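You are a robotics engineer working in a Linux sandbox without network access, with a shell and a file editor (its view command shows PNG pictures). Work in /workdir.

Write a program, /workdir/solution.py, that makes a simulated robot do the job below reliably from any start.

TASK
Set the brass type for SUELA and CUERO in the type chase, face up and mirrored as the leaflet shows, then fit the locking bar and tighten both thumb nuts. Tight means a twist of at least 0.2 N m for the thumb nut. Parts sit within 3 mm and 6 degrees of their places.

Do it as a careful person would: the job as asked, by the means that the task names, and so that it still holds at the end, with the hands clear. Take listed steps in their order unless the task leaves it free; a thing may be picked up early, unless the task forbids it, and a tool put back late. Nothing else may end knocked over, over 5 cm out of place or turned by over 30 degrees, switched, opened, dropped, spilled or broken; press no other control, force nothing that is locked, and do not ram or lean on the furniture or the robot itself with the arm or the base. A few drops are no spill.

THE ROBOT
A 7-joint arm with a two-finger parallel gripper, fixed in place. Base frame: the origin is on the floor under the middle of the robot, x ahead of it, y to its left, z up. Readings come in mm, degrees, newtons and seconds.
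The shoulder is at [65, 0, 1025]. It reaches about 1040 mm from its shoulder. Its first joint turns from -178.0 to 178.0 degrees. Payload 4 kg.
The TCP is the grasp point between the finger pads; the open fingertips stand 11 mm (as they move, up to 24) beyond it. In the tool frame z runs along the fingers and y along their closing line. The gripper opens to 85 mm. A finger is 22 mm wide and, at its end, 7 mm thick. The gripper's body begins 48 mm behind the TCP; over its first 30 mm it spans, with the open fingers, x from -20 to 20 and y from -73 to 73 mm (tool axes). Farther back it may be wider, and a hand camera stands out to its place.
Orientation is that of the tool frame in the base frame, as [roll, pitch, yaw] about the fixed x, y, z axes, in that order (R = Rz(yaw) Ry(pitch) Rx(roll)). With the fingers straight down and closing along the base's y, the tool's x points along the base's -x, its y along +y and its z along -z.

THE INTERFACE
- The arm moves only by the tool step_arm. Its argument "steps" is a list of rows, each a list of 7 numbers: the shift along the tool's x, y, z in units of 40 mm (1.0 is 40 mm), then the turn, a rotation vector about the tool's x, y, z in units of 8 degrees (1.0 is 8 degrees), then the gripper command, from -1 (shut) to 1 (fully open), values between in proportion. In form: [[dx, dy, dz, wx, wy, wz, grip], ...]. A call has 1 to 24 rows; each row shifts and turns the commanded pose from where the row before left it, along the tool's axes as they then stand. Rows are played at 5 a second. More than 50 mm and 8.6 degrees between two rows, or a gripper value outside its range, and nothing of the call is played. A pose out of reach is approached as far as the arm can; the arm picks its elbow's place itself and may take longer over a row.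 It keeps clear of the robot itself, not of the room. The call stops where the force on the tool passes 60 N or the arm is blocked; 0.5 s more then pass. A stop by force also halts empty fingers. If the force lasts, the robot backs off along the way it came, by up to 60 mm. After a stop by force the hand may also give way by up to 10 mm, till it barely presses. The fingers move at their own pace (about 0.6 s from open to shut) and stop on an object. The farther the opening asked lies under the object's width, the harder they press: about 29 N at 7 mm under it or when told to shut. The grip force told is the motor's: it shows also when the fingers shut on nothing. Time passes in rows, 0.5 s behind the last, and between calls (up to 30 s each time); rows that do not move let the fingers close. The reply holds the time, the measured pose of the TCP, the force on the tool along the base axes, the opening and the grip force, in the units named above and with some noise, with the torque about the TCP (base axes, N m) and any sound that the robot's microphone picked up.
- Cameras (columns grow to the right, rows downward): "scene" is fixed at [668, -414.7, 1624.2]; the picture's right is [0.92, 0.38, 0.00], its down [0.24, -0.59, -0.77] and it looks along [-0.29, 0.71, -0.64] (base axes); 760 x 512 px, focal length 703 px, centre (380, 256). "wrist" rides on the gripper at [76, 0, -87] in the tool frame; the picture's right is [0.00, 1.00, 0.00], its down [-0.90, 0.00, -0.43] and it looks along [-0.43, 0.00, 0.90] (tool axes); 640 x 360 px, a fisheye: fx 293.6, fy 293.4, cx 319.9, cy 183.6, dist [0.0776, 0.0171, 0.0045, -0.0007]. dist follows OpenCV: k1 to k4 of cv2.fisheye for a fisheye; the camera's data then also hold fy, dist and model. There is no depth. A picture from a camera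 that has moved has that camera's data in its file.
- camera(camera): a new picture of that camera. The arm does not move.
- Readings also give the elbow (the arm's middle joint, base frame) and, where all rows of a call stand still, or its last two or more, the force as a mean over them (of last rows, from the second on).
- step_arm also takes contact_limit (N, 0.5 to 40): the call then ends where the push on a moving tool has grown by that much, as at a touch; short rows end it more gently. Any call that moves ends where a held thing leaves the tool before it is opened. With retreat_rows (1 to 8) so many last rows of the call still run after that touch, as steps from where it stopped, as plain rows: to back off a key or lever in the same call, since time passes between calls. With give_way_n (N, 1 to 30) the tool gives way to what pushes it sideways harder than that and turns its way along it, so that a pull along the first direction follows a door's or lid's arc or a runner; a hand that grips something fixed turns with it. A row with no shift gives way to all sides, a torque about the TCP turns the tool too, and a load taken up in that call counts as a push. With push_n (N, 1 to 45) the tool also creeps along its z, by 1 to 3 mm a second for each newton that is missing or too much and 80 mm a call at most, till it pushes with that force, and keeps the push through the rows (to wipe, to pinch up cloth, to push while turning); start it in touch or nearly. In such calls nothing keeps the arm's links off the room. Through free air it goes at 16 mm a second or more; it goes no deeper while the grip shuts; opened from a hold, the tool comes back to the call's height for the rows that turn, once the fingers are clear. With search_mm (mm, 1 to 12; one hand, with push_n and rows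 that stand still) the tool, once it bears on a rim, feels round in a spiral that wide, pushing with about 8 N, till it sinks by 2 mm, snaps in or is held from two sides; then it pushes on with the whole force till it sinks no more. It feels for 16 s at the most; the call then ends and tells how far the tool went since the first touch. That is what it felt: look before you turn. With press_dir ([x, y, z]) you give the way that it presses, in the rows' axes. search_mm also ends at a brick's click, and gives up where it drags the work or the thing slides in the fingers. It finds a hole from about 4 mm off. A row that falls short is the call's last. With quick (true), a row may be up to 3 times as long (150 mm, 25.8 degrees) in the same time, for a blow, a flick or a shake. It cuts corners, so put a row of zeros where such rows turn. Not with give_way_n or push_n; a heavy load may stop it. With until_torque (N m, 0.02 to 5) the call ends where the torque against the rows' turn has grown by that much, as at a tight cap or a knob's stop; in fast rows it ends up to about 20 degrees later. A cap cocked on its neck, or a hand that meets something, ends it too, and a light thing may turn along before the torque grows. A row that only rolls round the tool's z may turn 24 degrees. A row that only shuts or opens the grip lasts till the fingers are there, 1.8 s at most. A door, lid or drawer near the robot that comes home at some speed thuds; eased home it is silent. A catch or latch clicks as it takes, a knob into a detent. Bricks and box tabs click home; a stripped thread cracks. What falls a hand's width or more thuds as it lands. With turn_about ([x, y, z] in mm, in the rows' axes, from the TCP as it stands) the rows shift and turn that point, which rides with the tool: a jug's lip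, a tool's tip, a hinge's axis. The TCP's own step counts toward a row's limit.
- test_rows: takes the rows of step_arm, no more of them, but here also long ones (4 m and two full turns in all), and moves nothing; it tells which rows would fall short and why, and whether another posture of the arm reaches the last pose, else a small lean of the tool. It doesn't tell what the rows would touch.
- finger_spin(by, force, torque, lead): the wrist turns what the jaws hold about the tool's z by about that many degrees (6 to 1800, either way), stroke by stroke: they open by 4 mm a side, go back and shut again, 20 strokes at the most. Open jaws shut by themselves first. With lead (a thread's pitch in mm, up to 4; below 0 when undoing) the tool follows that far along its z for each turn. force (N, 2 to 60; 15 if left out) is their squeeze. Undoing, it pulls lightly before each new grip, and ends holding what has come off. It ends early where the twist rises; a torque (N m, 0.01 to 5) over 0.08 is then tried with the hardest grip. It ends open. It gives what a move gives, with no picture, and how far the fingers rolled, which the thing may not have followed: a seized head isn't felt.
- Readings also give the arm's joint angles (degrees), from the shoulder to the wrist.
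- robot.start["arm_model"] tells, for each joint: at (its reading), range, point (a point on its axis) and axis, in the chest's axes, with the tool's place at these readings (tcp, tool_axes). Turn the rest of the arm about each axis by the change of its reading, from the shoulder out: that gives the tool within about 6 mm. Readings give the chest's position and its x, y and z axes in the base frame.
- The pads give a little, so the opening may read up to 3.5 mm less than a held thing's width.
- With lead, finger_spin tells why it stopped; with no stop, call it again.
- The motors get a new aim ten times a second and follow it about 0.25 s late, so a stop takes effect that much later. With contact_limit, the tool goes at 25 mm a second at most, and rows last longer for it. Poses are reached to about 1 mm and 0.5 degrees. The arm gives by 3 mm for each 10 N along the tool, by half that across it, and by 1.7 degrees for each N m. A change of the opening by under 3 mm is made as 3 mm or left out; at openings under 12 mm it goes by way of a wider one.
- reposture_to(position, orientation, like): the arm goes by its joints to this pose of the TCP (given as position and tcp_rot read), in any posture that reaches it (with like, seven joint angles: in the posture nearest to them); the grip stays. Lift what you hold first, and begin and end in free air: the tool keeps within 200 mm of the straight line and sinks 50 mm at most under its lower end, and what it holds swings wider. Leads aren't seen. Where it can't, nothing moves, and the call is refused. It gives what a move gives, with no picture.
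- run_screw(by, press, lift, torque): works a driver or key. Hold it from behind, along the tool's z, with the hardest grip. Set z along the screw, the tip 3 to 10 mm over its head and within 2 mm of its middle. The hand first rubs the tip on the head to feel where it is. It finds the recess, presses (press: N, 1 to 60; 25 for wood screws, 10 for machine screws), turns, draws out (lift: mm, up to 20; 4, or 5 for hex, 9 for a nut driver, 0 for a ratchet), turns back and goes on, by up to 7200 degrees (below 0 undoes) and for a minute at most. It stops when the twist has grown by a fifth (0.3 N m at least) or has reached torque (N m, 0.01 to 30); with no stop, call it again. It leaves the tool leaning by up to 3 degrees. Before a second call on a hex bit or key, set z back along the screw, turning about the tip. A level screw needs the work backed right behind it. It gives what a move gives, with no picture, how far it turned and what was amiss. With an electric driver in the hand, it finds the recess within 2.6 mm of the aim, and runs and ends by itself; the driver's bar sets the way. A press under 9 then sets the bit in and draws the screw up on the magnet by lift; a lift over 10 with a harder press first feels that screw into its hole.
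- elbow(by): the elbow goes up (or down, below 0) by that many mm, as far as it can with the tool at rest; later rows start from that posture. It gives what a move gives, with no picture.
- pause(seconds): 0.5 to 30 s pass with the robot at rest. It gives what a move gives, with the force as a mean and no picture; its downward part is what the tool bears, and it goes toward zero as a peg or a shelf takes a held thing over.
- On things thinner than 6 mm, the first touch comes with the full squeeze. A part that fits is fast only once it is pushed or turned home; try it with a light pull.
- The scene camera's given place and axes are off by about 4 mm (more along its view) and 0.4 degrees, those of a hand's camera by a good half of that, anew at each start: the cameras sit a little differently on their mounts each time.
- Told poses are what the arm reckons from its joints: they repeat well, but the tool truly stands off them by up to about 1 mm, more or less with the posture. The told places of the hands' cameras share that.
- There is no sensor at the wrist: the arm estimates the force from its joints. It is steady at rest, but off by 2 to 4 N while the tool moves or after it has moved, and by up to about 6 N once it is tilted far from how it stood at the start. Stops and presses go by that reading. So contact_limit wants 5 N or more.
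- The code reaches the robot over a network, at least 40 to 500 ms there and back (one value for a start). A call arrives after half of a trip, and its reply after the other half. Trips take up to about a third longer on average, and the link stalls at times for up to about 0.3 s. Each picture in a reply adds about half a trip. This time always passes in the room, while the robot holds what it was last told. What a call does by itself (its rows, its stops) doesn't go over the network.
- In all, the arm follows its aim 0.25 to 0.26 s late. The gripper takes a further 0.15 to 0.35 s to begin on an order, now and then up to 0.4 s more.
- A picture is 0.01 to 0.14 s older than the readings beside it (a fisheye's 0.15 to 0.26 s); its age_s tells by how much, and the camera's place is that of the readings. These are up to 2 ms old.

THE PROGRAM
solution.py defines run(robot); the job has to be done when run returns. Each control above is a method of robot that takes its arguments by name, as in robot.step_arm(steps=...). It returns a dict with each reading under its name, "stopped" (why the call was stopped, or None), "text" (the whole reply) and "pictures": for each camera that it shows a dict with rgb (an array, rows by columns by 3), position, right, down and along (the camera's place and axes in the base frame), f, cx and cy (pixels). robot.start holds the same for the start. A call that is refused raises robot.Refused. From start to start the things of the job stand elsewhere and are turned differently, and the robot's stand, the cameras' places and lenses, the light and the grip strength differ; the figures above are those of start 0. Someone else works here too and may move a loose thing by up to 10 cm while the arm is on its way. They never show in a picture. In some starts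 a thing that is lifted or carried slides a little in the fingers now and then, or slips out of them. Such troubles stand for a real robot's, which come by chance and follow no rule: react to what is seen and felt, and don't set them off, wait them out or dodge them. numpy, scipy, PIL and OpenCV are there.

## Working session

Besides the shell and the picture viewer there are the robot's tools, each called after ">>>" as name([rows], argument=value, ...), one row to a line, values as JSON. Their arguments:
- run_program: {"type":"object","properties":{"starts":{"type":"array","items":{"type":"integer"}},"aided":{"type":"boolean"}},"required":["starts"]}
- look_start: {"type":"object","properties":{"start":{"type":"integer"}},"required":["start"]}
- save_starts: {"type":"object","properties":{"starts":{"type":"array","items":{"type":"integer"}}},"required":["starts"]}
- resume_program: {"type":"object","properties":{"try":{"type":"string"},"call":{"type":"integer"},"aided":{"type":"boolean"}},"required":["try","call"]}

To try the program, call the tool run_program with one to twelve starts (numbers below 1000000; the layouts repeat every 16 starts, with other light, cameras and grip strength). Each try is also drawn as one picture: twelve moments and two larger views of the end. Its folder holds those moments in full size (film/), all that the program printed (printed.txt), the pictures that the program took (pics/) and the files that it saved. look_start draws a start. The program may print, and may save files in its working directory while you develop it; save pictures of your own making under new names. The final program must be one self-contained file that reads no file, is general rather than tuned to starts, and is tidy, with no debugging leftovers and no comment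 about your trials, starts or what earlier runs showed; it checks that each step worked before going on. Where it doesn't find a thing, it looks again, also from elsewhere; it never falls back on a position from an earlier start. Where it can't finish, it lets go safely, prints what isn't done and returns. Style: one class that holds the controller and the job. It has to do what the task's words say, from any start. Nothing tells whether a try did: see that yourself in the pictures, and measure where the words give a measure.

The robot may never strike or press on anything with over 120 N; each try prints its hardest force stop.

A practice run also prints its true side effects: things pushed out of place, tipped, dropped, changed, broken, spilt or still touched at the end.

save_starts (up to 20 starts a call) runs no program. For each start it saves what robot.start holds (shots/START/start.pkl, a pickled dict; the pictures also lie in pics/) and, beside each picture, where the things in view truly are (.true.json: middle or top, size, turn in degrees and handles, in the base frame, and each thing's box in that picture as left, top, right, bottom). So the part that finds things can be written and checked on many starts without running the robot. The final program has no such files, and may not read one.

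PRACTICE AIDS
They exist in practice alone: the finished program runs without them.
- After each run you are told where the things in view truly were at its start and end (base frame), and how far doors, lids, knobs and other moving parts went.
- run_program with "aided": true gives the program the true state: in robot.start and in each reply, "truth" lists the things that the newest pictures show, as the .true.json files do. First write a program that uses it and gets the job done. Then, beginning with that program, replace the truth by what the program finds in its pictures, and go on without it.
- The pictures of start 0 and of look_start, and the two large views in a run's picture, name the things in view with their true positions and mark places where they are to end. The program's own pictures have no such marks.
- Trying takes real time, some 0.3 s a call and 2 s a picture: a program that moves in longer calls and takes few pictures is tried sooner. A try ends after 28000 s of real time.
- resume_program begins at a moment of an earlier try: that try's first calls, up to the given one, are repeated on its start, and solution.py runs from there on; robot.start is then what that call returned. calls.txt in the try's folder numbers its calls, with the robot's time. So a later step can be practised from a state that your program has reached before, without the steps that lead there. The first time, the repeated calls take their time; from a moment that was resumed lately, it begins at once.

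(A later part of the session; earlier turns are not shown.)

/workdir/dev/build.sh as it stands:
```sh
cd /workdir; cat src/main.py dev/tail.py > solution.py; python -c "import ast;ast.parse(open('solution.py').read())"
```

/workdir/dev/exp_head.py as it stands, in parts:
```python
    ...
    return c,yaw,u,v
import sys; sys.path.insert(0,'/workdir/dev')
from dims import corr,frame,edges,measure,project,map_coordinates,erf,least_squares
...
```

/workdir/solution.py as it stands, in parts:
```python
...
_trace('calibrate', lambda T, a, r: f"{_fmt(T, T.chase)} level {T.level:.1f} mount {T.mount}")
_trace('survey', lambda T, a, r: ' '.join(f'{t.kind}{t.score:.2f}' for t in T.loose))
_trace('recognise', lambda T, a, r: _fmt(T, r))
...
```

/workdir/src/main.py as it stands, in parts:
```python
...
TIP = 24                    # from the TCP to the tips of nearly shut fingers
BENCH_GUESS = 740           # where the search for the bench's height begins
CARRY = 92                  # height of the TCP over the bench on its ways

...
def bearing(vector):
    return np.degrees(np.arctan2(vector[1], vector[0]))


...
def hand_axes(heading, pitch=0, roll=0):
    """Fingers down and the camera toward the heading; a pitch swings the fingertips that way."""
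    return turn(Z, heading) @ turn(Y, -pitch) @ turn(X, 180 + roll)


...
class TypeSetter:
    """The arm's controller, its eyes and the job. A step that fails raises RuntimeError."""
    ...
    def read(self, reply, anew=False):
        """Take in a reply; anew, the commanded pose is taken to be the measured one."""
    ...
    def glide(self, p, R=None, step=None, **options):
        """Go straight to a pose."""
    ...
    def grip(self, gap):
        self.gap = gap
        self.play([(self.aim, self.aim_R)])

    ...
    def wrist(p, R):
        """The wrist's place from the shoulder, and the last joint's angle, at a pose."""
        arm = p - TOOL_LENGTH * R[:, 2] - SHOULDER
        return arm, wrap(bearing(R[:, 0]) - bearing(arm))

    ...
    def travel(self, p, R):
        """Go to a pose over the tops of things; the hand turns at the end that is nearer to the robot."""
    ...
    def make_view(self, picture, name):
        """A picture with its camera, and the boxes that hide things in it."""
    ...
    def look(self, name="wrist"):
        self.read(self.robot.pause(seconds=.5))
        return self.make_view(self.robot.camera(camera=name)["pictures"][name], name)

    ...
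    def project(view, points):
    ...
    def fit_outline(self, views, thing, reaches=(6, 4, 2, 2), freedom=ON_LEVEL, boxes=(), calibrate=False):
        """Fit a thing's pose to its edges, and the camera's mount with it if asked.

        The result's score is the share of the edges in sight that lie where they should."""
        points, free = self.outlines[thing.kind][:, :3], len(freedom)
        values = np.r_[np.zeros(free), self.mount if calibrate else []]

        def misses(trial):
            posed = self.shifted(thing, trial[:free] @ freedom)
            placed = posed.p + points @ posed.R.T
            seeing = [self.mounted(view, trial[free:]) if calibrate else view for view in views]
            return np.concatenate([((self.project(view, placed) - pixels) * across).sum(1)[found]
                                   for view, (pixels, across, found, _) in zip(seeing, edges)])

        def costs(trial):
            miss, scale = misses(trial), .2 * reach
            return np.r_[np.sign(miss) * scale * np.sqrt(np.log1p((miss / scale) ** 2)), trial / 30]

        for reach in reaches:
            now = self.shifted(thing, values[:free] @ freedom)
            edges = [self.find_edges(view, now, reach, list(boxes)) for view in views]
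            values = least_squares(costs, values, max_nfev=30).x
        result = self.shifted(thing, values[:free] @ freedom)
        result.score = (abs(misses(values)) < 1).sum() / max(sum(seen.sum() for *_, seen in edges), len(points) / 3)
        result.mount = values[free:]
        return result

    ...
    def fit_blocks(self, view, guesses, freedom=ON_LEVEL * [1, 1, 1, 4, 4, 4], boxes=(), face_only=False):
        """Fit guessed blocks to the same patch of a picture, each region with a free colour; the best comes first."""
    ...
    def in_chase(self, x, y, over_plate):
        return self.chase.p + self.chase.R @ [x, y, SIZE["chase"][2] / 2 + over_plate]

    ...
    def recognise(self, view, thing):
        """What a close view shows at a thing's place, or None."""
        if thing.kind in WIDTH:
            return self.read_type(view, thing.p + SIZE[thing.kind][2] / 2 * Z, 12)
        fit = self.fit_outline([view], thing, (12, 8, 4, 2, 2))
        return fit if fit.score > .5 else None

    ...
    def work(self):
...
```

```bash
cd /workdir; sed -n 520,685p src/main.py; wc src/main.py
```

```text
        boxes = [(self.chase.p + self.chase.R @ part.p, self.chase.R, SIZE[part.kind]) for part in self.fitted]
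        if self.held:
            boxes.append((self.p + self.R @ self.held.p, self.R @ self.held.R, SIZE[self.held.kind]))
        return boxes

    def along_rows(self, p):
        """The hand's axes along the chase's rows at a place, the nearer way round first."""
        ways = [hand_axes(bearing(self.chase.R[:, 0]) + flip) for flip in (0, 180)]
        twist = self.wrist(self.aim, self.aim_R)[1]
        return sorted(ways, key=lambda R: (abs(self.wrist(p, R)[1]) > 140, abs(self.wrist(p, R)[1] - twist)))

    def within_reach(self, p):
        """The nearest place to p at its height that the upright hand reaches."""
        arm = at_height(p - SHOULDER, 0)
        most = np.sqrt((REACH - 15) ** 2 - (p[2] + TOOL_LENGTH - SHOULDER[2]) ** 2)
        return at_height(SHOULDER + unit(arm) * np.clip(np.linalg.norm(arm), 300, most), p[2])

    def spot_chase(self, view):
        """The chase anywhere in a picture, or None."""
        middle = view.p + view.R[:, 2] * (self.level - view.p[2]) / view.R[2, 2]
        self.chase = self.chase or Record(p=middle, R=np.eye(3))
        fit = self.fit_outline([view], self.search_outline(view, "chase", middle, 450)[0], (6, 4, 3, 2))
        return fit if fit.score > .35 else None

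    def find_chase(self):
        """Find the chase roughly; where the scene camera does not show it, look from elsewhere."""
        view = self.make_view(self.robot.start["pictures"]["scene"], "scene")
        found = self.spot_chase(view)
        for swing in (35, -70, 35):
            if found:
                break
            spin = turn(Z, swing)
            self.travel(SHOULDER + spin @ (self.aim - SHOULDER), hand_axes(bearing(self.aim - SHOULDER) + swing))
            view = self.look("scene")
            found = self.spot_chase(view) or self.spot_chase(self.look())
        if not found:
            raise RuntimeError("the chase was not found")
        self.chase, self.map_middle, self.back, self.bench = found, found.p, found.R[:, 1], False
        self.map_bench(view)

    def locate_chase(self):
        """Look at the chase from well above, wherever it has got to."""
        for attempt in range(4):
            above = self.within_reach(self.in_chase(0, 0, 170))
            self.travel(above, self.along_rows(above)[attempt % 2])
            view = self.look()
            fits = [self.fit_outline([view], guess, (8, 6, 4, 2, 2), boxes=self.boxes()[len(self.fitted):])
                    for guess in self.search_outline(view, "chase", self.chase.p, 250, 2)]
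            best = max(fits, key=lambda fit: fit.score)
            if best.score > .35:
                self.chase = best
                return view
            self.chase = self.spot_chase(self.look("scene")) or self.chase
        raise RuntimeError("the chase was not found again")

    def calibrate(self):
        """Feel the chase's height, then fit its pose and the wrist camera's mount to views from three sides."""
        high = self.locate_chase()
        with_height = np.vstack([ON_LEVEL, np.eye(6)[2]])
        self.chase = self.fit_outline([high], self.chase, (8, 4, 2, 2), with_height)
        above = self.in_chase(0, 0, 78)
        twist, first = self.wrist(self.aim, self.aim_R)[1], bearing(self.aim_R[:, 0])
        views = []
        for swing in (0, 90, 180):
            self.travel(above, hand_axes(first - np.sign(twist) * swing))
            views.append(self.look())
        self.grip(0)
        self.glide(self.in_chase(0, 0, TIP + 14), step=15)
        if not self.feel(self.in_chase(0, 0, TIP - 12), limit=5):
            raise RuntimeError("the chase was not felt")
        self.level = self.p[2] - TIP - SIZE["chase"][2]
        self.chase.p = at_height(self.chase.p, self.level + SIZE["chase"][2] / 2)
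        self.rise()
        fit = self.fit_outline(views, self.chase, (12, 8, 6, 4, 2, 2), calibrate=True)
        if fit.score < .5:
            raise RuntimeError("the views of the chase disagree")
        self.chase, self.mount = fit, fit.mount

    def check_chase(self, view):
        """Bring the chase's pose up to date from a close view."""
        fit = self.fit_outline([view], self.chase, boxes=self.boxes())
        if fit.score < .45:
            return False
        self.chase = fit
        return True

    def scan(self, view):
        """The loose parts in a view from above."""
        self.map_bench(view)
        middle, found = view.p + view.R[:, 2] * (self.level - view.p[2]) / view.R[2, 2], []
        for spot in self.brass_spots(view, middle, 380):
            if unit(view.p - spot)[2] > .65 and self.overhang(spot)[0] < 25:
                found.append(self.read_type(view, spot + (view.p - spot) * 11 / (view.p - spot)[2]))
        for kind, count, least in (("bar", 3, .6), ("nut", 5, .5)):
            for guess in self.search_outline(view, kind, middle, 380, count):
                fit = self.fit_outline([view], guess, (4, 2, 2))
                found.append(fit if fit.score > least else None)
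        found = [thing for thing in found if thing and self.overhang(thing.p)[0] < 25
                 and (abs((thing.p - self.chase.p) @ self.chase.R) > SIZE["chase"] / 2)[:2].any()]
        for thing in found:
            thing.clearness = thing.score + unit(view.p - thing.p)[2]
        return found

    def survey(self, close=False):
        """List the loose parts anew, from places high over the bench or, closely, from more and lower ones."""
        self.rise()
        self.grip(85)
        R = self.along_rows(self.chase.p)[close]
        way = np.sign(R[:, 0] @ self.chase.R[:, 0])
        places = [(way * x, 0) for x in (-270, -110, 50, 210)]
        if close:
            places = [(way * x, y) for y, order in ((-130, 1), (60, -1)) for x in range(-310, 260, 110)[::order]]
        found = []
        for x, y in places:
            self.travel(self.within_reach(at_height(self.in_chase(x, y, 0), self.level + (160 if close else 230))), R)
            found += self.scan(self.look())
        self.loose = []
        for thing in sorted(found, key=lambda thing: -thing.clearness):
            if all(np.linalg.norm(thing.p - other.p) > (60 if thing.kind == other.kind == "bar" else 14)
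                   for other in self.loose):
                self.loose.append(thing)

    # ------------------------------------------------------------------ taking and putting down

    def clearance(self, p, R, gap, thing):
        """The least distance from the open fingers at a pose to the other things."""
        edge = itertools.product((-11, -4, 4, 11), (-gap / 2 - 7, -gap / 2, gap / 2, gap / 2 + 7), (TIP, TIP - 12))
        points = p + np.array(list(edge)) @ R.T
        handle = (self.in_chase(0, -83, -8), self.chase.R, np.array([18, 86, 20]))
        boxes = [(other.p, other.R, SIZE[other.kind]) for other in self.loose + [self.chase] if other is not thing]
        return min((abs((points - middle) @ axes) - size / 2).max(1).min() for middle, axes, size in boxes + [handle])

    def grasp_pose(self, thing, heading, pitch, roll):
        """The hand's pose for a grasp, and whether the thing can go to the chase in it."""
        size, R = SIZE[thing.kind], hand_axes(heading, pitch, roll)
        flat = hand_axes(heading)
        width = 26 if thing.kind == "nut" else abs(flat[:, 1] @ thing.R) @ size
        final = pitch == 0 and (thing.kind == "nut" or abs(flat[:, 1] @ thing.R[:, 1]) > .9)
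        lowest = 11 * abs(R[2, 0]) + (width / 2 + 13) * abs(R[2, 1]) + {"bar": 2}.get(thing.kind, 4)
        middle = thing.p
        if final and thing.kind in WIDTH:
            # The fingers stay over the pocket's rim, and behind the side that will meet the last letter set.
            lowest = max(lowest, 12)
            middle = thing.p - thing.R[:, 0] * (12.5 - size[0] / 2)
        p = middle + R[:, 2] * ((lowest - size[2] / 2) / R[2, 2] - TIP)
        return Record(p=p, R=R, width=width, final=final, angles=(heading, pitch, roll))

    def plan_grasp(self, thing):
        """The best grasp that the arm reaches and that keeps clear of other things."""
        first, step = bearing(thing.R[:, 0]), {"nut": 15, "bar": 180}.get(thing.kind, 90)
        twist, options = self.wrist(self.aim, self.aim_R)[1], []
        for swing, pitch, roll in itertools.product(range(0, 360, step), (0, 20, 28, 36, 44, 50), (0, -4, 4, -8, 8)):
            grasp = self.grasp_pose(thing, first + swing, pitch, roll)
            if not self.reachable(grasp.p, grasp.R):
                continue
            grasp.final &= thing.kind == "nut" or self.reachable(self.chase.p, self.chase.R @ thing.R.T @ grasp.R)
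            sides = grasp.p + np.array([[96, 0, -87], [0, 60, -60], [0, -60, -60]]) @ grasp.R.T
            grasp.cost = (30 * (not grasp.final) + .3 * pitch + .2 * roll ** 2
                          + abs(self.wrist(grasp.p, grasp.R)[1] - twist) / 100
                          + 3 * max(0, self.overhang(sides).max() - 25)
                          + 20 * max(0, 3 - self.clearance(grasp.p, grasp.R, grasp.width + 9, thing)))
            options.append(grasp)
        if not options:
            raise RuntimeError(f"{thing.kind} is out of reach")
        return min(options, key=lambda grasp: grasp.cost)

  952  6083 50545 src/main.py
```

```bash
cd /workdir; python - <<'E'
s=open('src/main.py').read()
s=s.replace("""            return np.r_[np.sign(miss) * scale * np.sqrt(np.log1p((miss / scale) ** 2)), trial / 30]
""","""            return np.r_[np.sign(miss) * scale * np.sqrt(np.log1p((miss / scale) ** 2)), trial / leeway]
""")
s=s.replace("""        values = np.r_[np.zeros(free), self.mount if calibrate else []]
""","""        values = np.r_[np.zeros(free), self.mount if calibrate else []]
        leeway = np.r_[np.full(free, 30), MOUNT_LEEWAY if calibrate else []]
""")
s=s.replace("""CARRY = 92 ""","""MOUNT_LEEWAY = [6, 6, 6, .7, .7, .7]    # how far the wrist camera may sit off its told place and axes
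CARRY = 92 """)
s=s.replace("""        above = self.in_chase(0, 0, 78)
        twist, first = self.wrist(self.aim, self.aim_R)[1], bearing(self.aim_R[:, 0])
        views = []
        for swing in (0, 90, 180):
            self.travel(above, hand_axes(first - np.sign(twist) * swing))
            views.append(self.look())
        self.grip(0)
        self.glide(self.in_chase(0, 0, TIP + 14), step=15)
""","""        twist, first = self.wrist(self.aim, self.aim_R)[1], bearing(self.aim_R[:, 0])
        views = []
        for swing, shift in ((0, (-45, 20)), (0, (25, -20)), (90, (-20, 30)), (180, (25, -20)), (180, (-45, 20))):
            R = hand_axes(first - np.sign(twist) * swing)
            self.travel(self.in_chase(0, 0, 78) + R[:, :2] @ shift, R)
            views.append(self.look())
        self.gap = 0
        self.travel(self.in_chase(0, 0, TIP + 14), R)
""")
open('src/main.py','w').write(s)
E
cat dev/base.py | head -40; sh dev/build.sh
```

```text
import numpy as np, cv2, pickle, time, os
from scipy.spatial.transform import Rotation as Rot
Z=np.array([0,0,1.])
def wrap(a): return (a+180)%360-180
def heading(yaw): a=np.radians(yaw); return np.array([np.cos(a),np.sin(a),0])
def down(yaw):
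    x=heading(yaw); return np.column_stack([x,np.cross(-Z,x),-Z])
def azi(p): return np.degrees(np.arctan2(p[1],p[0]-65))
class B:
    def __init__(s,robot):
        s.r=robot; s.gap=85.; s.take(robot.start); s.ap=s.p.copy(); s.aR=s.R.copy(); s.log=[]
    def take(s,rep):
        s.rep=rep; s.p=np.array(rep['position'],float); s.R=Rot.from_euler('xyz',rep['tcp_rot'],degrees=True).as_matrix()
    def sync(s): s.ap=s.p.copy(); s.aR=s.R.copy()
    def play(s,path,**k):
        for i in range(0,len(path),24):
            rows=[]
            for p,R in path[i:i+24]:
                rows.append([float(x) for x in (*(s.aR.T@(p-s.ap)/40),*(Rot.from_matrix(s.aR.T@R).as_rotvec(degrees=True)/8),s.gap/42.5-1)]); s.ap,s.aR=np.array(p,float),R
            s.take(s.r.step_arm(steps=rows,**k))
            if s.rep['stopped'] or 'push_n' in k or 'give_way_n' in k: s.sync(); return s.rep['stopped']
            s.ap=s.ap+.2*(s.p-s.ap); s.aR=s.aR@Rot.from_rotvec(.5*Rot.from_matrix(s.aR.T@s.R).as_rotvec()).as_matrix()
    def yaw(s): return np.degrees(np.arctan2(s.aR[1,0],s.aR[0,0]))
    def go(s,p,yaw=None,step=45,quiet=False,**k):
        p=np.array(p,float); y0=s.yaw(); yaw=y0 if yaw is None else yaw
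        j=s.rep['joint angles'][6]; t0=j+wrap(y0-azi(s.ap)-j); turn=wrap(yaw-azi(p))-t0+wrap(azi(p)-azi(s.ap))
        if abs(wrap(yaw-y0))<20 and abs(t0+wrap(yaw-y0)-wrap(azi(p)-azi(s.ap)))<190: turn=wrap(yaw-y0)
        n=max(1,int(np.ceil(np.linalg.norm(p-s.ap)/step)),int(np.ceil(abs(turn)/8)))
        st=s.play([(s.ap+(p-s.ap)*f,down(y0+turn*f)) for f in np.arange(1,n+1)/n],**k)
        if not quiet or st: print('go',np.round(p,1),round(yaw,1),'err',np.round(s.p-p,1),s.rep['tcp_rot'],'F',s.rep['force'],'open',s.rep['opening'],s.rep['finger_force'],st or '','t',s.rep['t'],'J',s.rep['joint angles'])
        return st
    def grip(s,gap):
        s.gap=gap; s.play([(s.ap,s.aR)]); print('grip',gap,s.rep['opening'],s.rep['finger_force'],s.rep['force'],s.p)
    def home(s,p,yaw):
        rot=Rot.from_matrix(down(yaw)).as_euler('xyz',degrees=True)
        s.take(s.r.reposture_to(position=[float(x) for x in p],orientation=[float(x) for x in rot],like=[float(azi(p)),30,0,90,0,60,float(wrap(yaw-azi(p)))])); s.sync(); print('home',s.rep['text'])
    def snap(s,name,cam='wrist'):
        time.sleep(.35); rep=s.r.camera(camera=cam); s.log.append((name,rep)); pickle.dump(s.log,open('log.pkl','wb')); return rep
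def truth_frame(TT):
    N={t['name']:t for t in TT}
```

>>> run_program(starts=[7], aided=true)

```text
start 7: the program ran to its end; ended at 316 s after 170 calls; force stops 0; side effects: none; picture: runs/010_start7/film.png
truly, at the start (base frame, mm): letter s type middle [367.0, 286.0, 752.0], turned -86.0 degrees; letter u type middle [309.0, 280.0, 752.0], turned -46.0 degrees; letter e type middle [537.0, 264.0, 752.0], turned 121.0 degrees; letter l type middle [253.0, 364.0, 752.0], turned -138.0 degrees; letter a type middle [477.0, 320.0, 752.0], turned -59.0 degrees; letter c type middle [246.0, 588.0, 752.0], turned -151.0 degrees; letter u type middle [653.0, 377.0, 752.0], turned -145.0 degrees; letter e type middle [198.0, 495.0, 752.0], turned -143.0 degrees; letter r type middle [644.0, 310.0, 752.0], turned 39.0 degrees; letter o type middle [181.0, 405.0, 752.0], turned -82.0 degrees; locking bar middle [500.0, 478.0, 744.0], turned 138.0 degrees; thumb nut middle [422.0, 573.0, 747.0], turned 138.0 degrees; thumb nut middle [427.0, 278.0, 747.0], turned -83.0 degrees; type chase middle [362.0, 447.0, 760.0], turned -45.0 degrees; letter m type middle [276.0, 615.0, 752.0], turned -51.0 degrees; letter t type middle [488.0, 233.0, 752.0], turned -35.0 degrees
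truly, at the end (base frame, mm): letter s type middle [429.0, 468.0, 764.0], turned -45.0 degrees; letter u type middle [418.0, 479.0, 764.0], turned -45.0 degrees; letter e type middle [405.0, 492.0, 764.0], turned -45.0 degrees; letter l type middle [253.0, 364.0, 752.0], turned -138.0 degrees; letter c type middle [246.0, 588.0, 752.0], turned -151.0 degrees; letter u type middle [653.0, 377.0, 752.0], turned -145.0 degrees; letter e type middle [198.0, 495.0, 752.0], turned -143.0 degrees; letter r type middle [644.0, 310.0, 752.0], turned 39.0 degrees; letter o type middle [181.0, 405.0, 752.0], turned -82.0 degrees; locking bar middle [500.0, 478.0, 744.0], turned 138.0 degrees; thumb nut middle [422.0, 573.0, 747.0], turned 138.0 degrees; thumb nut middle [427.0, 278.0, 747.0], turned -83.0 degrees; letter m type middle [276.0, 615.0, 752.0], turned -51.0 degrees; type chase middle [362.0, 447.0, 760.0], turned -45.0 degrees
5 -0.5] 179)
51 t98 pick held [ 5.46 -0.   23.58] final True lean [-0.  0. -1.] open 19.9 F 22.4 J [  42.   38.   -2.  111.    2.   31. -132.]
53 t100 check_letter 0.15 -5.11 0.71
60 t111 check_chase True chase[392.76 478.5  749.5 ] y-45.2 s0.96
60 t111 check_letter 0.12 -3.59 0.79
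63 t118 lower 29.00 19.00 0 -5.50 -> False at [29.06 18.57 15.21] under -5.8 F [1.3, 0.5, -0.8]
69 t125 check_chase True chase[392.79 478.58 749.5 ] y-45.3 s1.00
69 t125 set_letter ===== S [32.04 19.39 14.  ]
72 t128 recognise U[309.4  281.19 751.5 ] y-46.6 s0.95 (err [ 0.4  1.2 -0.5] -1)
75 t134 pick held [ 4.01 -0.   24.83] final True lean [ 0.   -0.01 -1.  ] open 19.9 F 21.9 J [ 57.  35.  11. 120. -13.  26. -83.]
77 t136 check_letter 0.29 -2.55 0.80
82 t142 check_chase True chase[392.75 478.58 749.5 ] y-45.3 s0.97
82 t142 check_letter -0.15 -0.64 0.82
85 t150 lower 12.04 19.00 0 -5.50 -> True at [12.27 18.78 19.77] under -1.2 F [-1.4, 2.5, -1.4]
88 t154 lower 12.04 19.60 0 -5.50 -> True at [11.75 20.27 21.06] under 0.1 F [0.0, 0.2, 1.3]
91 t158 lower 12.04 18.40 0 -5.50 -> False at [12.86 18.69 14.59] under -6.4 F [0.9, 0.8, 0.4]
97 t165 check_chase True chase[392.69 478.81 749.5 ] y-45.2 s0.95
97 t165 set_letter ===== U [16.56 19.27 14.  ]
100 t168 recognise E[537.71 265.45 751.5 ] y120.0 s0.94 (err [ 0.7  1.4 -0.5] -1)
103 t175 pick held [-5.45 -0.   24.2 ] final True lean [ 0.  0. -1.] open 19.9 F 21.7 J [ 37.  49.  15.  85. -16.  48. -76.]
105 t176 check_letter 0.84 7.64 0.93
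112 t193 check_chase True chase[392.77 477.94 749.5 ] y-45.3 s0.90
112 t193 check_letter 2.14 2.35 0.84
115 t201 lower -2.94 19.00 0 -5.50 -> False at [-2.76 18.57 16.99] under -4.0 F [1.7, 1.3, -1.2]
121 t209 check_chase True chase[392.89 478.21 749.5 ] y-45.3 s0.99
121 t209 set_letter ===== E [-0.5  19.27 14.  ]
126 t217 recognise None
set_letter: L is not where it was seen
141 t247 survey A0.95 nut0.97 C0.95 M0.95 R0.96 U0.97 T0.95 E0.95 A0.85 L0.95 O0.95 bar0.80 nut0.81
146 t262 recognise None
set_letter: L is not where it was seen
161 t303 survey nut1.00 C0.94 A0.96 M0.93 R0.93 U0.97 E0.94 T0.95 L0.94 O0.95 bar0.80 nut0.81 E0.83 L0.87 L0.80 L0.83 A0.87
set_letter: it found no way there; nothing moved
set_letter: it found no way there; nothing moved
set_letter: it found no way there; nothing moved
set_letter: it found no way there; nothing moved
Not done: L of SUELA, A of SUELA, C of CUERO, U of CUERO, E of CUERO, R of CUERO, O of CUERO, the locking bar, the first thumb nut, the second thumb nut
```

```bash
cd /workdir; head -c 1500 runs/010_start7/printed.txt; ls runs/010_start7 runs/010_start7/pics | head -80; sed -n 120,170p runs/010_start7/calls.txt | cut -c1-200
```

```text
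0 t0 find_chase chase[398.44 469.46 749.5 ] y-44.8 s0.84
28 t45 calibrate chase[393.   478.28 749.5 ] y-45.3 s0.94 level 740.0 mount [ 3.29 -0.04  1.84 -0.01  0.17  0.01]
43 t81 survey nut1.00 C0.93 E0.94 R0.95 M0.92 E0.95 U0.96 T0.95 A0.96 S0.95 L0.95 U0.94 O0.94 bar0.79 nut0.78 L0.83 A0.78 L0.81
48 t92 recognise S[367.03 286.54 751.5 ] y93.0 s0.90 (err [ 0.   0.5 -0.5] 179)
51 t98 pick held [ 5.46 -0.   23.58] final True lean [-0.  0. -1.] open 19.9 F 22.4 J [  42.   38.   -2.  111.    2.   31. -132.]
53 t100 check_letter 0.15 -5.11 0.71
60 t111 check_chase True chase[392.76 478.5  749.5 ] y-45.2 s0.96
60 t111 check_letter 0.12 -3.59 0.79
63 t118 lower 29.00 19.00 0 -5.50 -> False at [29.06 18.57 15.21] under -5.8 F [1.3, 0.5, -0.8]
69 t125 check_chase True chase[392.79 478.58 749.5 ] y-45.3 s1.00
69 t125 set_letter ===== S [32.04 19.39 14.  ]
72 t128 recognise U[309.4  281.19 751.5 ] y-46.6 s0.95 (err [ 0.4  1.2 -0.5] -1)
75 t134 pick held [ 4.01 -0.   24.83] final True lean [ 0.   -0.01 -1.  ] open 19.9 F 21.9 J [ 57.  35.  11. 120. -13.  26. -83.]
77 t136 check_letter 0.29 -2.55 0.80
82 t142 check_chase True chase[392.75 478.58 749.5 ] y-45.3 s0.97
82 t142 check_letter -0.15 -0.64 0.82
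85 t150 lower 12.04 19.00 0 -5.50 -> True at [12.27 18.78 19.77] under -1.2 F [-1.4, 2.5, -1.4]
88 t154 lower 12.04 19.60 0 -5.50 -> True at [11.75 20.27 21.06] under 0.1 F [0.0, 0.2, 1.3]
91 t158 lower 12.04 18.40 0 -5.50 -> False at [12.86 18.69 14.59] under -6.4 F [0.9, 0.8, 0.4]
97 t16runs/010_start7:
calls.pkl
calls.txt
film
film.png
pics
printed.txt
solution.py

runs/010_start7/pics:
000_scene.json
000_scene.png
000_wrist.json
000_wrist.png
006_wrist.json
006_wrist.png
010_wrist.json
010_wrist.png
013_wrist.json
013_wrist.png
020_wrist.json
020_wrist.png
026_wrist.json
026_wrist.png
029_wrist.json
029_wrist.png
042_wrist.json
042_wrist.png
047_wrist.json
047_wrist.png
051_wrist.json
051_wrist.png
055_wrist.json
055_wrist.png
062_wrist.json
062_wrist.png
068_wrist.json
068_wrist.png
077_wrist.json
077_wrist.png
088_wrist.json
088_wrist.png
091_wrist.json
091_wrist.png
097_wrist.json
097_wrist.png
103_wrist.json
103_wrist.png
121_wrist.json
121_wrist.png
124_wrist.json
124_wrist.png
130_wrist.json
130_wrist.png
138_wrist.json
138_wrist.png
148_wrist.json
148_wrist.png
154_wrist.json
154_wrist.png
161_wrist.json
161_wrist.png
164_wrist.json
164_wrist.png
168_wrist.json
168_wrist.png
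171_wrist.json
171_wrist.png
177_wrist.json
177_wrist.png
184_wrist.json
184_wrist.png
188_wrist.json
188_wrist.png
191_wrist.json
191_wrist.png
195_wrist.json
195_wrist.png
120 208.6 s pause
121 208.8 s camera
122 210.7 s step_arm
123 215.2 s reposture_to
124 216.2 s step_arm
125 217.4 s pause
126 217.6 s camera
127 220.1 s step_arm
128 221.6 s step_arm
129 224.9 s reposture_to
130 227.3 s step_arm
131 228.5 s pause
132 228.7 s camera
133 233.5 s step_arm
134 234.7 s pause
135 234.9 s camera
136 239.6 s step_arm
137 240.8 s pause
138 241.0 s camera
139 245.3 s step_arm
140 246.6 s pause
141 246.8 s camera
142 254.3 s step_arm
143 259.6 s reposture_to
144 261.3 s step_arm
145 262.5 s pause
146 262.7 s camera
147 264.9 s step_arm
148 266.4 s step_arm
149 272.5 s reposture_to
150 274.7 s step_arm
151 275.9 s pause
152 276.1 s camera
153 287.9 s step_arm
154 289.1 s pause
155 289.3 s camera
156 295.9 s step_arm
157 297.1 s pause
158 297.3 s camera
159 301.9 s step_arm
160 303.1 s pause
161 303.4 s camera
162 310.0 s step_arm
163 312.0 s step_arm
164 313.2 s step_arm
165 314.4 s step_arm
166 315.6 s step_arm
```

View /workdir/runs/010_start7/film.png

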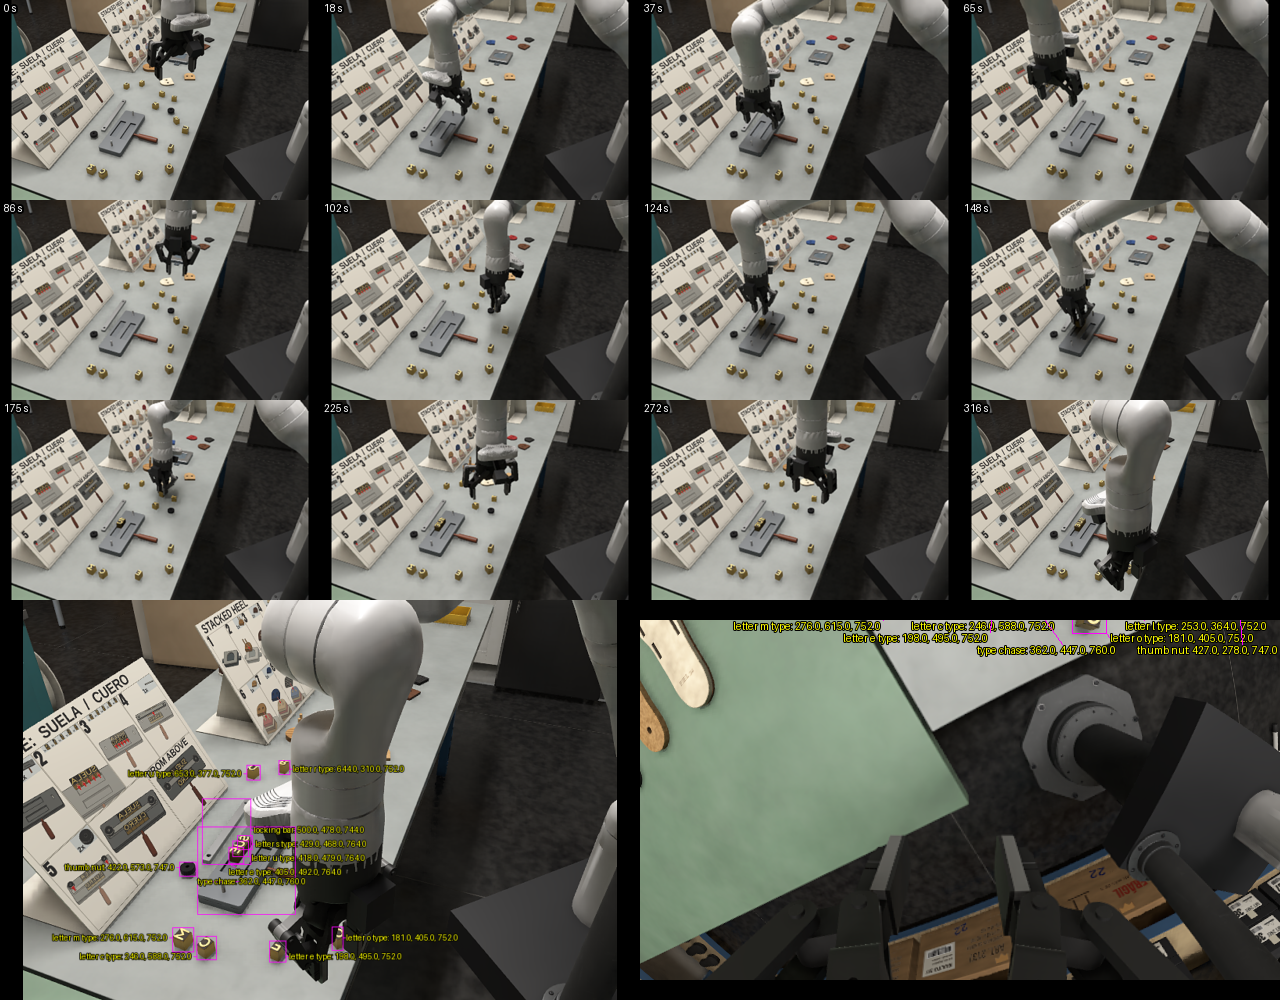

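```bash
cd /workdir; cat > dev/replay.py <<'E'
import pickle, cv2, numpy as np, importlib.util, sys, glob
np.set_printoptions(suppress=True, precision=2, linewidth=220)
def load(run):
    run=glob.glob(f'/workdir/runs/{run}*')[0] if not run.startswith('/') else run
    out=[]
    with open(run+'/calls.pkl','rb') as f:
        while True:
            try: n,k,r=pickle.load(f)
            except EOFError: break
            if r.get('pictures'): r['pictures']={c:{**v,'rgb':cv2.imdecode(v['rgb'],1)} for c,v in r['pictures'].items()}
            out.append((n,k,r))
    return out
def module(path='/workdir/src/main.py'):
    spec=importlib.util.spec_from_file_location('m',path); m=importlib.util.module_from_spec(spec); spec.loader.exec_module(m); return m
class Stop(BaseException): pass
class Fake:
    class Refused(Exception): pass
    def __init__(s,calls,until=10**9): s.calls=calls; s.start=calls[0][2]; s.i=0; s.until=until
    def __getattr__(s,name):
        def call(**kw):
            if s.i>=s.until or s.i+1>=len(s.calls): raise Stop()
            n,k,r=s.calls[s.i+1]
            if n!=name:
                if name=='reposture_to': raise s.Refused('replayed refusal')
                raise Stop(f'diverged at {s.i+1}: {n} vs {name}')
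            s.i+=1
            return r
        return call
def replay(run,until,path=None):
    import os
    d=glob.glob(f'/workdir/runs/{run}*')[0]; calls=load(d); m=module(path or d+'/solution.py')
    T=m.TypeSetter(Fake(calls,until))
    try: T.work()
    except Stop as e: print('stop',T.robot.i,e)
    return m,T,calls
def view_at(T,calls,i):
    r=calls[i][2]; h=T.held; T.held=None; T.read(r,True); T.held=h; c=list(r['pictures'])[0]; return T.make_view(r['pictures'][c],c)
def tile(ims,cols):
    h=max(i.shape[0] for i in ims); w=max(i.shape[1] for i in ims); rows=-(-len(ims)//cols); o=np.zeros((rows*h,cols*w,3),np.uint8)
    for k,i in enumerate(ims): o[k//cols*h:k//cols*h+i.shape[0],k%cols*w:k%cols*w+i.shape[1]]=i
    return o
def save(im,path='/tmp/v.png'): cv2.imwrite(path,np.uint8(np.clip(np.nan_to_num(im),0,255))[...,::-1])
E
cat > /tmp/a.py <<'E'
import sys; sys.path.insert(0,'/workdir/dev')
from replay import *
m,T,calls=replay('010',43)
for t in T.loose: print(t.kind,t.p,round(t.score,2),(t.p-T.chase.p)@T.chase.R)
ims=[]
for i in [i for i,c in enumerate(calls) if c[0]=='camera' and 28<i<=43]+[126,146]:
    v=view_at(T,calls,i); im=np.uint8(v.rgb).copy()
    for t in T.loose:
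        x,y=T.project(v,t.p).astype(int); cv2.putText(im,f'{t.kind}{t.score:.2f}',(x+5,y-5),0,.4,(255,0,0))
    ims.append(im)
save(tile(ims,2))
for i in range(160,171): print(i,calls[i][0],calls[i][2]['position'],calls[i][2]['tcp_rot'],calls[i][2]['joint angles'])
E
python /tmp/a.py
```

```text
Traceback (most recent call last):
  File "/tmp/a.py", line 3, in <module>
    m,T,calls=replay('010',43)
              ~~~~~~^^^^^^^^^^
  File "/workdir/dev/replay.py", line 33, in replay
    try: T.work()
         ~~~~~~^^
  File "/workdir/runs/010_start7/solution.py", line 945, in work
    self.attempt(*steps[0][1:])
    ~~~~~~~~~~~~^^^^^^^^^^^^^^^
  File "/workdir/runs/010_start7/solution.py", line 922, in attempt
    return step(*arguments)
  File "/workdir/runs/010_start7/solution.py", line 990, in g
    r = f(T, *a, **k); print(f"{getattr(T.robot, 'n', 0)} t{T.reply['t']:.0f} {name}", after(T, a, r)); return r
                                                                                       ~~~~~^^^^^^^^^
  File "/workdir/runs/010_start7/solution.py", line 992, in <lambda>
    _trace('find_chase', lambda T, a, r: _fmt(T, T.chase))
                                         ~~~~^^^^^^^^^^^^
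  File "/workdir/runs/010_start7/solution.py", line 979, in _fmt
    tt = [t for t in getattr(T.robot, 'truth', None) or [] if _kind(t) == x.kind]
                     ^^^^^^^^^^^^^^^^^^^^^^^^^^^^^^^^^^^^^
TypeError: 'function' object is not iterable
```

View /tmp/v.png

```text
The path /tmp/v.png does not exist. Please provide a valid path.
```

```bash
cd /workdir; python - <<'E'
s=open('dev/replay.py').read()
s=s.replace("    def __getattr__(s,name):\n        def call(**kw):\n            if s.i>=","    n=property(lambda s:s.i)\n    truth=property(lambda s:next((c[2]['truth'] for c in s.calls[s.i::-1] if c[2].get('truth')),None))\n    def __getattr__(s,name):\n        def call(**kw):\n            if s.i>=")
open('dev/replay.py','w').write(s)
E
python /tmp/a.py
```

```text
0 t0 find_chase chase[398.44 469.46 749.5 ] y-44.8 s0.84
28 t45 calibrate chase[393.   478.28 749.5 ] y-45.3 s0.94 level 740.0 mount [ 3.29 -0.04  1.84 -0.01  0.17  0.01]
43 t81 survey nut1.00 C0.93 E0.94 R0.95 M0.92 E0.95 U0.96 T0.95 A0.96 S0.95 L0.95 U0.94 O0.94 bar0.79 nut0.78 L0.83 A0.78 L0.81
stop 43 
nut [423.82 574.56 747.5 ] 1.0 [-46.74  89.64  -2.  ]
C [246.44 589.17 751.5 ] 0.93 [-181.91  -26.14    2.  ]
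E [537.53 265.17 751.5 ] 0.94 [253.13 -47.22   2.  ]
R [644.94 310.82 751.5 ] 0.95 [296.25  61.24   2.  ]
M [276.02 616.45 751.5 ] 0.92 [-180.49   14.08    2.  ]
E [197.36 495.79 751.5 ] 0.95 [-150.08 -126.71    2.  ]
U [654.54 377.83 751.5 ] 0.96 [255.39 115.2    2.  ]
T [487.86 234.44 751.5 ] 0.95 [ 240.03 -104.13    2.  ]
A [477.3  320.77 751.5 ] 0.96 [171.25 -50.9    2.  ]
S [366.39 286.88 751.5 ] 0.95 [ 117.3  -153.56    2.  ]
L [252.38 364.89 751.5 ] 0.95 [ -18.35 -179.7     2.  ]
U [308.98 281.17 751.5 ] 0.94 [  80.97 -198.38    2.  ]
O [180.95 406.22 751.5 ] 0.94 [ -97.97 -201.39    2.  ]
bar [500.6  479.31 744.5 ] 0.79 [74.97 77.19 -5.  ]
nut [427.06 279.21 747.5 ] 0.78 [ 165.44 -115.84   -2.  ]
L [ 30.75 784.59 751.5 ] 0.83 [-472.53  -41.93    2.  ]
A [102.98 811.97 751.5 ] 0.78 [-441.18   28.66    2.  ]
L [  4.59 788.16 751.5 ] 0.81 [-493.47  -58.02    2.  ]Traceback (most recent call last):
  File "/tmp/a.py", line 7, in <module>
    v=view_at(T,calls,i); im=np.uint8(v.rgb).copy()
  File "/workdir/dev/replay.py", line 39, in view_at
    r=calls[i][2]; h=T.held; T.held=None; T.read(r,True); T.held=h; c=list(r['pictures'])[0]; return T.make_view(r['pictures'][c],c)
                                          ~~~~~~^^^^^^^^
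  File "/workdir/runs/010_start7/solution.py", line 118, in read
    self.p = np.array(reply["position"], float)
                      ~~~~~^^^^^^^^^^^^
KeyError: 'position'
```

View /tmp/v.png

```text
The path /tmp/v.png does not exist. Please provide a valid path.
```

```bash
cd /workdir; python - <<'E'
s=open('dev/replay.py').read()
s=s.replace("T.read(r,True)","T.read(next(c[2] for c in calls[i::-1] if 'position' in c[2]),True)")
open('dev/replay.py','w').write(s)
E
sed -i 's/^for i in range(160,171): print.*/for i in range(162,171): print(i,calls[i][0],calls[i][2]["position"],calls[i][2]["tcp_rot"],calls[i][2]["joint angles"])/' /tmp/a.py; python /tmp/a.py | tail -10
```

```text
bar [500.6  479.31 744.5 ] 0.79 [74.97 77.19 -5.  ]
nut [427.06 279.21 747.5 ] 0.78 [ 165.44 -115.84   -2.  ]
L [ 30.75 784.59 751.5 ] 0.83 [-472.53  -41.93    2.  ]
A [102.98 811.97 751.5 ] 0.78 [-441.18   28.66    2.  ]
L [  4.59 788.16 751.5 ] 0.81 [-493.47  -58.02    2.  ]
162 step_arm [16.3, 492.8, 969.8] [179.9, -0.1, 16.1] [76.0, 32.5, -31.5, 81.7, 17.4, 70.8, -93.2]
163 step_arm [14.0, 492.7, 968.5] [179.9, -0.1, 16.1] [76.3, 32.5, -31.5, 81.8, 17.5, 70.6, -93.5]
164 step_arm [14.1, 492.7, 968.7] [179.9, -0.1, 16.1] [76.3, 32.5, -31.5, 81.8, 17.4, 70.6, -93.5]
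165 step_arm [14.1, 492.7, 968.6] [179.9, -0.1, 16.1] [76.3, 32.5, -31.5, 81.8, 17.4, 70.6, -93.5]
166 step_arm [14.1, 492.7, 968.6] [179.9, -0.1, 16.1] [76.3, 32.5, -31.5, 81.8, 17.4, 70.6, -93.5]Traceback (most recent call last):
  File "/tmp/a.py", line 12, in <module>
    for i in range(162,171): print(i,calls[i][0],calls[i][2]["position"],calls[i][2]["tcp_rot"],calls[i][2]["joint angles"])
                                     ~~~~~^^^
IndexError: list index out of range
```

View /tmp/v.png

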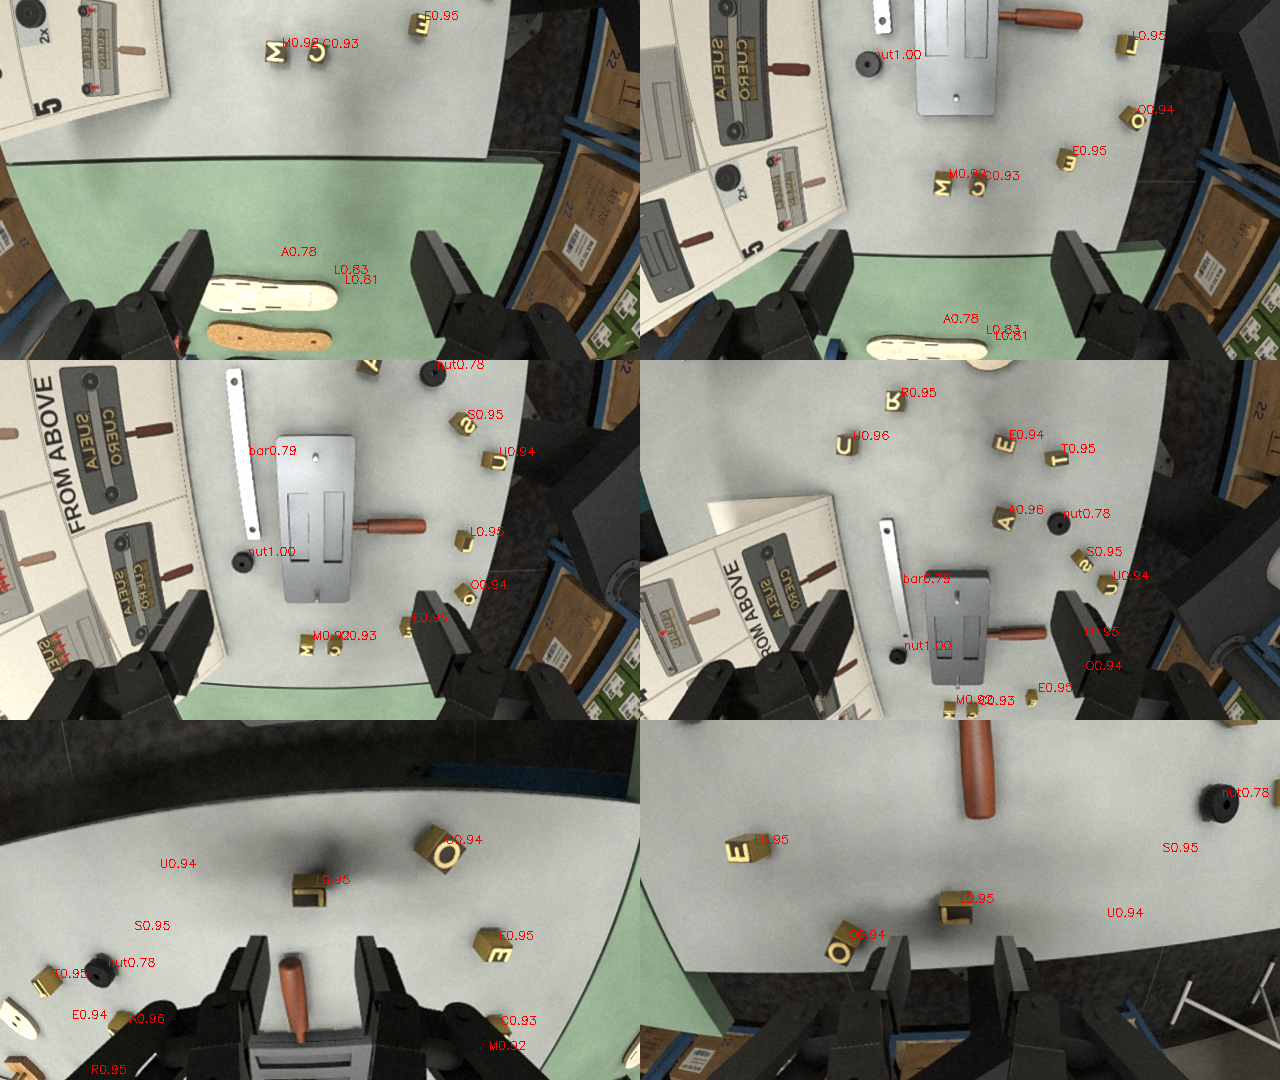

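```bash
cd /workdir; cat > /tmp/a.py <<'E'
import sys; sys.path.insert(0,'/workdir/dev')
from replay import *
m,T,calls=replay('010',43)
L=[t for t in T.loose if t.kind=='L'][0]
ims=[]
for i in [126,146]:
    v=view_at(T,calls,i); x,y=T.project(v,L.p).astype(int)
    ims.append(cv2.resize(v.rgb[y-35:y+35,x-35:x+35],None,fx=7,fy=7,interpolation=cv2.INTER_CUBIC))
    for fo in (False,True):
        f=T.fit_blocks(v,[L],face_only=fo)[0]; print(f.p,f.score,f.shades[:6].sum(1))
    g=T.fit_blocks; 
    def spy(view,guesses,**k):
        r=g(view,guesses,**k); print('  ',[(q.kind,round(m.bearing(q.R[:,0])),round(getattr(q,'score',0),2)) for q in guesses],'->',[(q.kind,round(q.score,2)) for q in r]); return r
    T.fit_blocks=spy; print(T.recognise(v,L)); T.fit_blocks=g
save(tile(ims,2))
E
python /tmp/a.py | tail -n +5
```

```text
[253.26 364.53 751.5 ] 0.8986040628378696 [ 0.01 -0.07 -0.03  0.   -0.03  0.04]
[253.46 364.46 751.5 ] 0.910417828686899 [ 0.04 -0.1  -0.01  0.   -0.05  0.13]
   [('L', 42, 0.72), ('E', 60, 0.43), ('T', -144, 0.43), ('A', 168, 0.4), ('M', -78, 0.4), ('A', -72, 0), ('A', 48, 0)] -> [('L', np.float64(0.8)), ('T', np.float64(0.79)), ('E', np.float64(0.66)), ('M', np.float64(0.61)), ('A', np.float64(0.59)), ('A', np.float64(0.57)), ('A', np.float64(0.57))]
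   [('L', 33, np.float64(0.8)), ('T', -153, np.float64(0.79)), ('E', 54, np.float64(0.66))] -> [('L', np.float64(0.9)), ('T', np.float64(0.82)), ('E', np.float64(0.77))]
   [('L', 42, np.float64(0.9))] -> [('L', np.float64(0.5))]
43 t217 recognise None
None
[252.49 364.48 751.5 ] 0.8473568060380539 [ 0.09 -0.    0.01  0.   -0.06  0.03]
[252.62 364.35 751.5 ] 0.8847030455927931 [ 0.18  0.03  0.12  0.   -0.06  0.05]
   [('L', 42, 0.71), ('U', -138, 0.46), ('T', 132, 0.44), ('E', -114, 0.4), ('C', 120, 0.38)] -> [('U', np.float64(0.79)), ('C', np.float64(0.75)), ('E', np.float64(0.65)), ('T', np.float64(0.6)), ('L', np.float64(0.47))]
   [('U', -129, np.float64(0.79)), ('C', 82, np.float64(0.75)), ('E', -95, np.float64(0.65))] -> [('U', np.float64(0.7)), ('C', np.float64(0.64)), ('E', np.float64(0.56))]
   [('U', -129, np.float64(0.7))] -> [('U', np.float64(0.66))]
43 t262 recognise None
None
```

View /tmp/v.png

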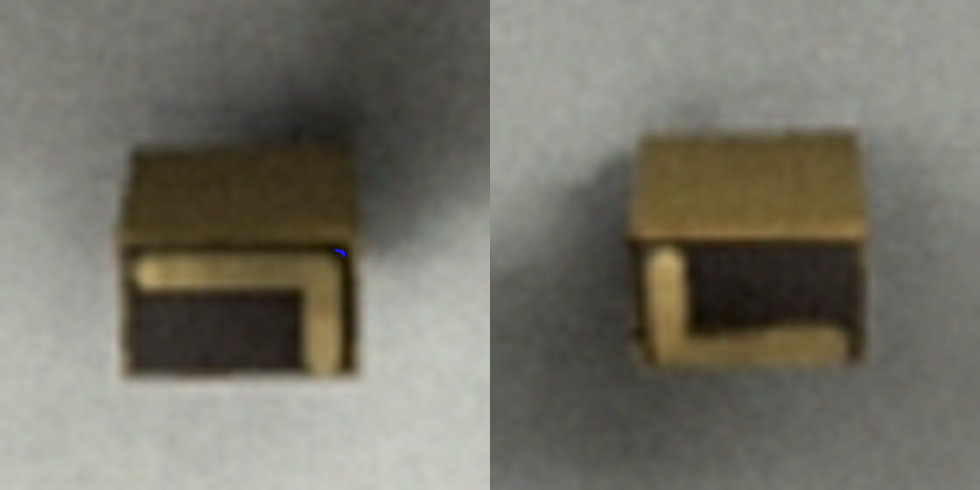

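```bash
cd /workdir; cat > /tmp/a.py <<'E'
import sys; sys.path.insert(0,'/workdir/dev')
from replay import *
from scipy.spatial.transform import Rotation
calls=load('010')
for i in (53,60,77,82,105,112,121):
    r=calls[i][2]; q=calls[i-1][2]; p=np.array(q['position']); R=Rotation.from_euler('xyz',q['tcp_rot'],degrees=True).as_matrix()
    t=min(r['truth'],key=lambda t:np.linalg.norm(np.array(t['centre'])-p)); print(i,(np.array(t['centre'])-p)@R,t)
for i in range(113,120): print(i,calls[i][0],len(calls[i][1].get('steps',[])),calls[i][2]['position'],calls[i][2]['force'],calls[i][2]['stopped'])
print(calls[115][2]['text'])
E
python /tmp/a.py
```

```text
53 [ 5.94  0.93 23.08] {'name': 'letter s type', 'centre': [366.0, 286.0, 752.0], 'size': [15.0, 20.0, 23.0], 'yaw': -87.0, 'tilt': 0, 'foot_top_z': [740.0, 763.0]}
60 [ 5.62  0.14 23.81] {'name': 'letter s type', 'centre': [423.0, 474.0, 804.0], 'size': [15.0, 20.0, 23.0], 'yaw': -45.0, 'tilt': 0, 'foot_top_z': [792.0, 816.0]}
77 [ 5.22  0.35 24.34] {'name': 'letter u type', 'centre': [310.0, 280.0, 752.0], 'size': [17.0, 20.0, 23.0], 'yaw': -47.0, 'tilt': 0, 'foot_top_z': [740.0, 763.0]}
82 [ 5.04  0.2  25.08] {'name': 'letter u type', 'centre': [412.0, 486.0, 805.0], 'size': [17.0, 20.0, 23.0], 'yaw': -45.0, 'tilt': 0, 'foot_top_z': [794.0, 817.0]}
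105 [-4.01  0.37 23.7 ] {'name': 'letter e type', 'centre': [538.0, 264.0, 752.0], 'size': [14.0, 20.0, 23.0], 'yaw': 120.0, 'tilt': 0, 'foot_top_z': [740.0, 763.0]}
112 [-2.73 -0.33 24.49] {'name': 'letter e type', 'centre': [398.0, 499.0, 806.0], 'size': [14.0, 20.0, 23.0], 'yaw': -45.0, 'tilt': 0, 'foot_top_z': [795.0, 818.0]}
121 [-2.95 -0.23 67.59] {'name': 'letter e type', 'centre': [405.0, 492.0, 764.0], 'size': [14.0, 20.0, 23.0], 'yaw': -45.0, 'tilt': 0, 'foot_top_z': [752.0, 775.0]}
113 step_arm 3 [400.1, 496.6, 818.0] [0.7, 0.4, -1.0] None
114 step_arm 15 [400.4, 497.1, 797.3] [-0.8, 1.2, 1.2] None
115 step_arm 7 [400.2, 496.8, 790.7] [1.7, 1.3, -1.2] None
116 step_arm 3 [403.2, 493.9, 789.6] [-0.6, 1.6, -1.0] None
117 step_arm 4 [403.4, 494.1, 787.8] [-0.2, 0.3, 2.3] None
118 step_arm 1 [403.3, 494.0, 786.8] [-0.2, 1.0, 0.9] None
119 step_arm 4 [403.1, 494.1, 831.4] [1.1, 1.5, 0.1] None
t: 200.8
position: [400.2, 496.8, 790.7]
tcp_rot: [179.9, -0.1, 134.5]
force: [1.7, 1.3, -1.2]
wrist_torque: [-0.18, 0.18, 0.22]
opening: 19.9
finger_force: 21.6
joint angles: [51.8, 54.2, -7.4, 69.5, 7.1, 56.7, 74.4]
elbow: [275.0, 264.0, 1271.8]
joints allow a turn about the tool's z of: [290.0, -130.0]
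chest position: [0.0, -0.0, 1024.6]
chest axes: [[1.0, 0.0, 0.0], [0.0, 1.0, 0.0], [0.0, 0.0, 1.0]]
```

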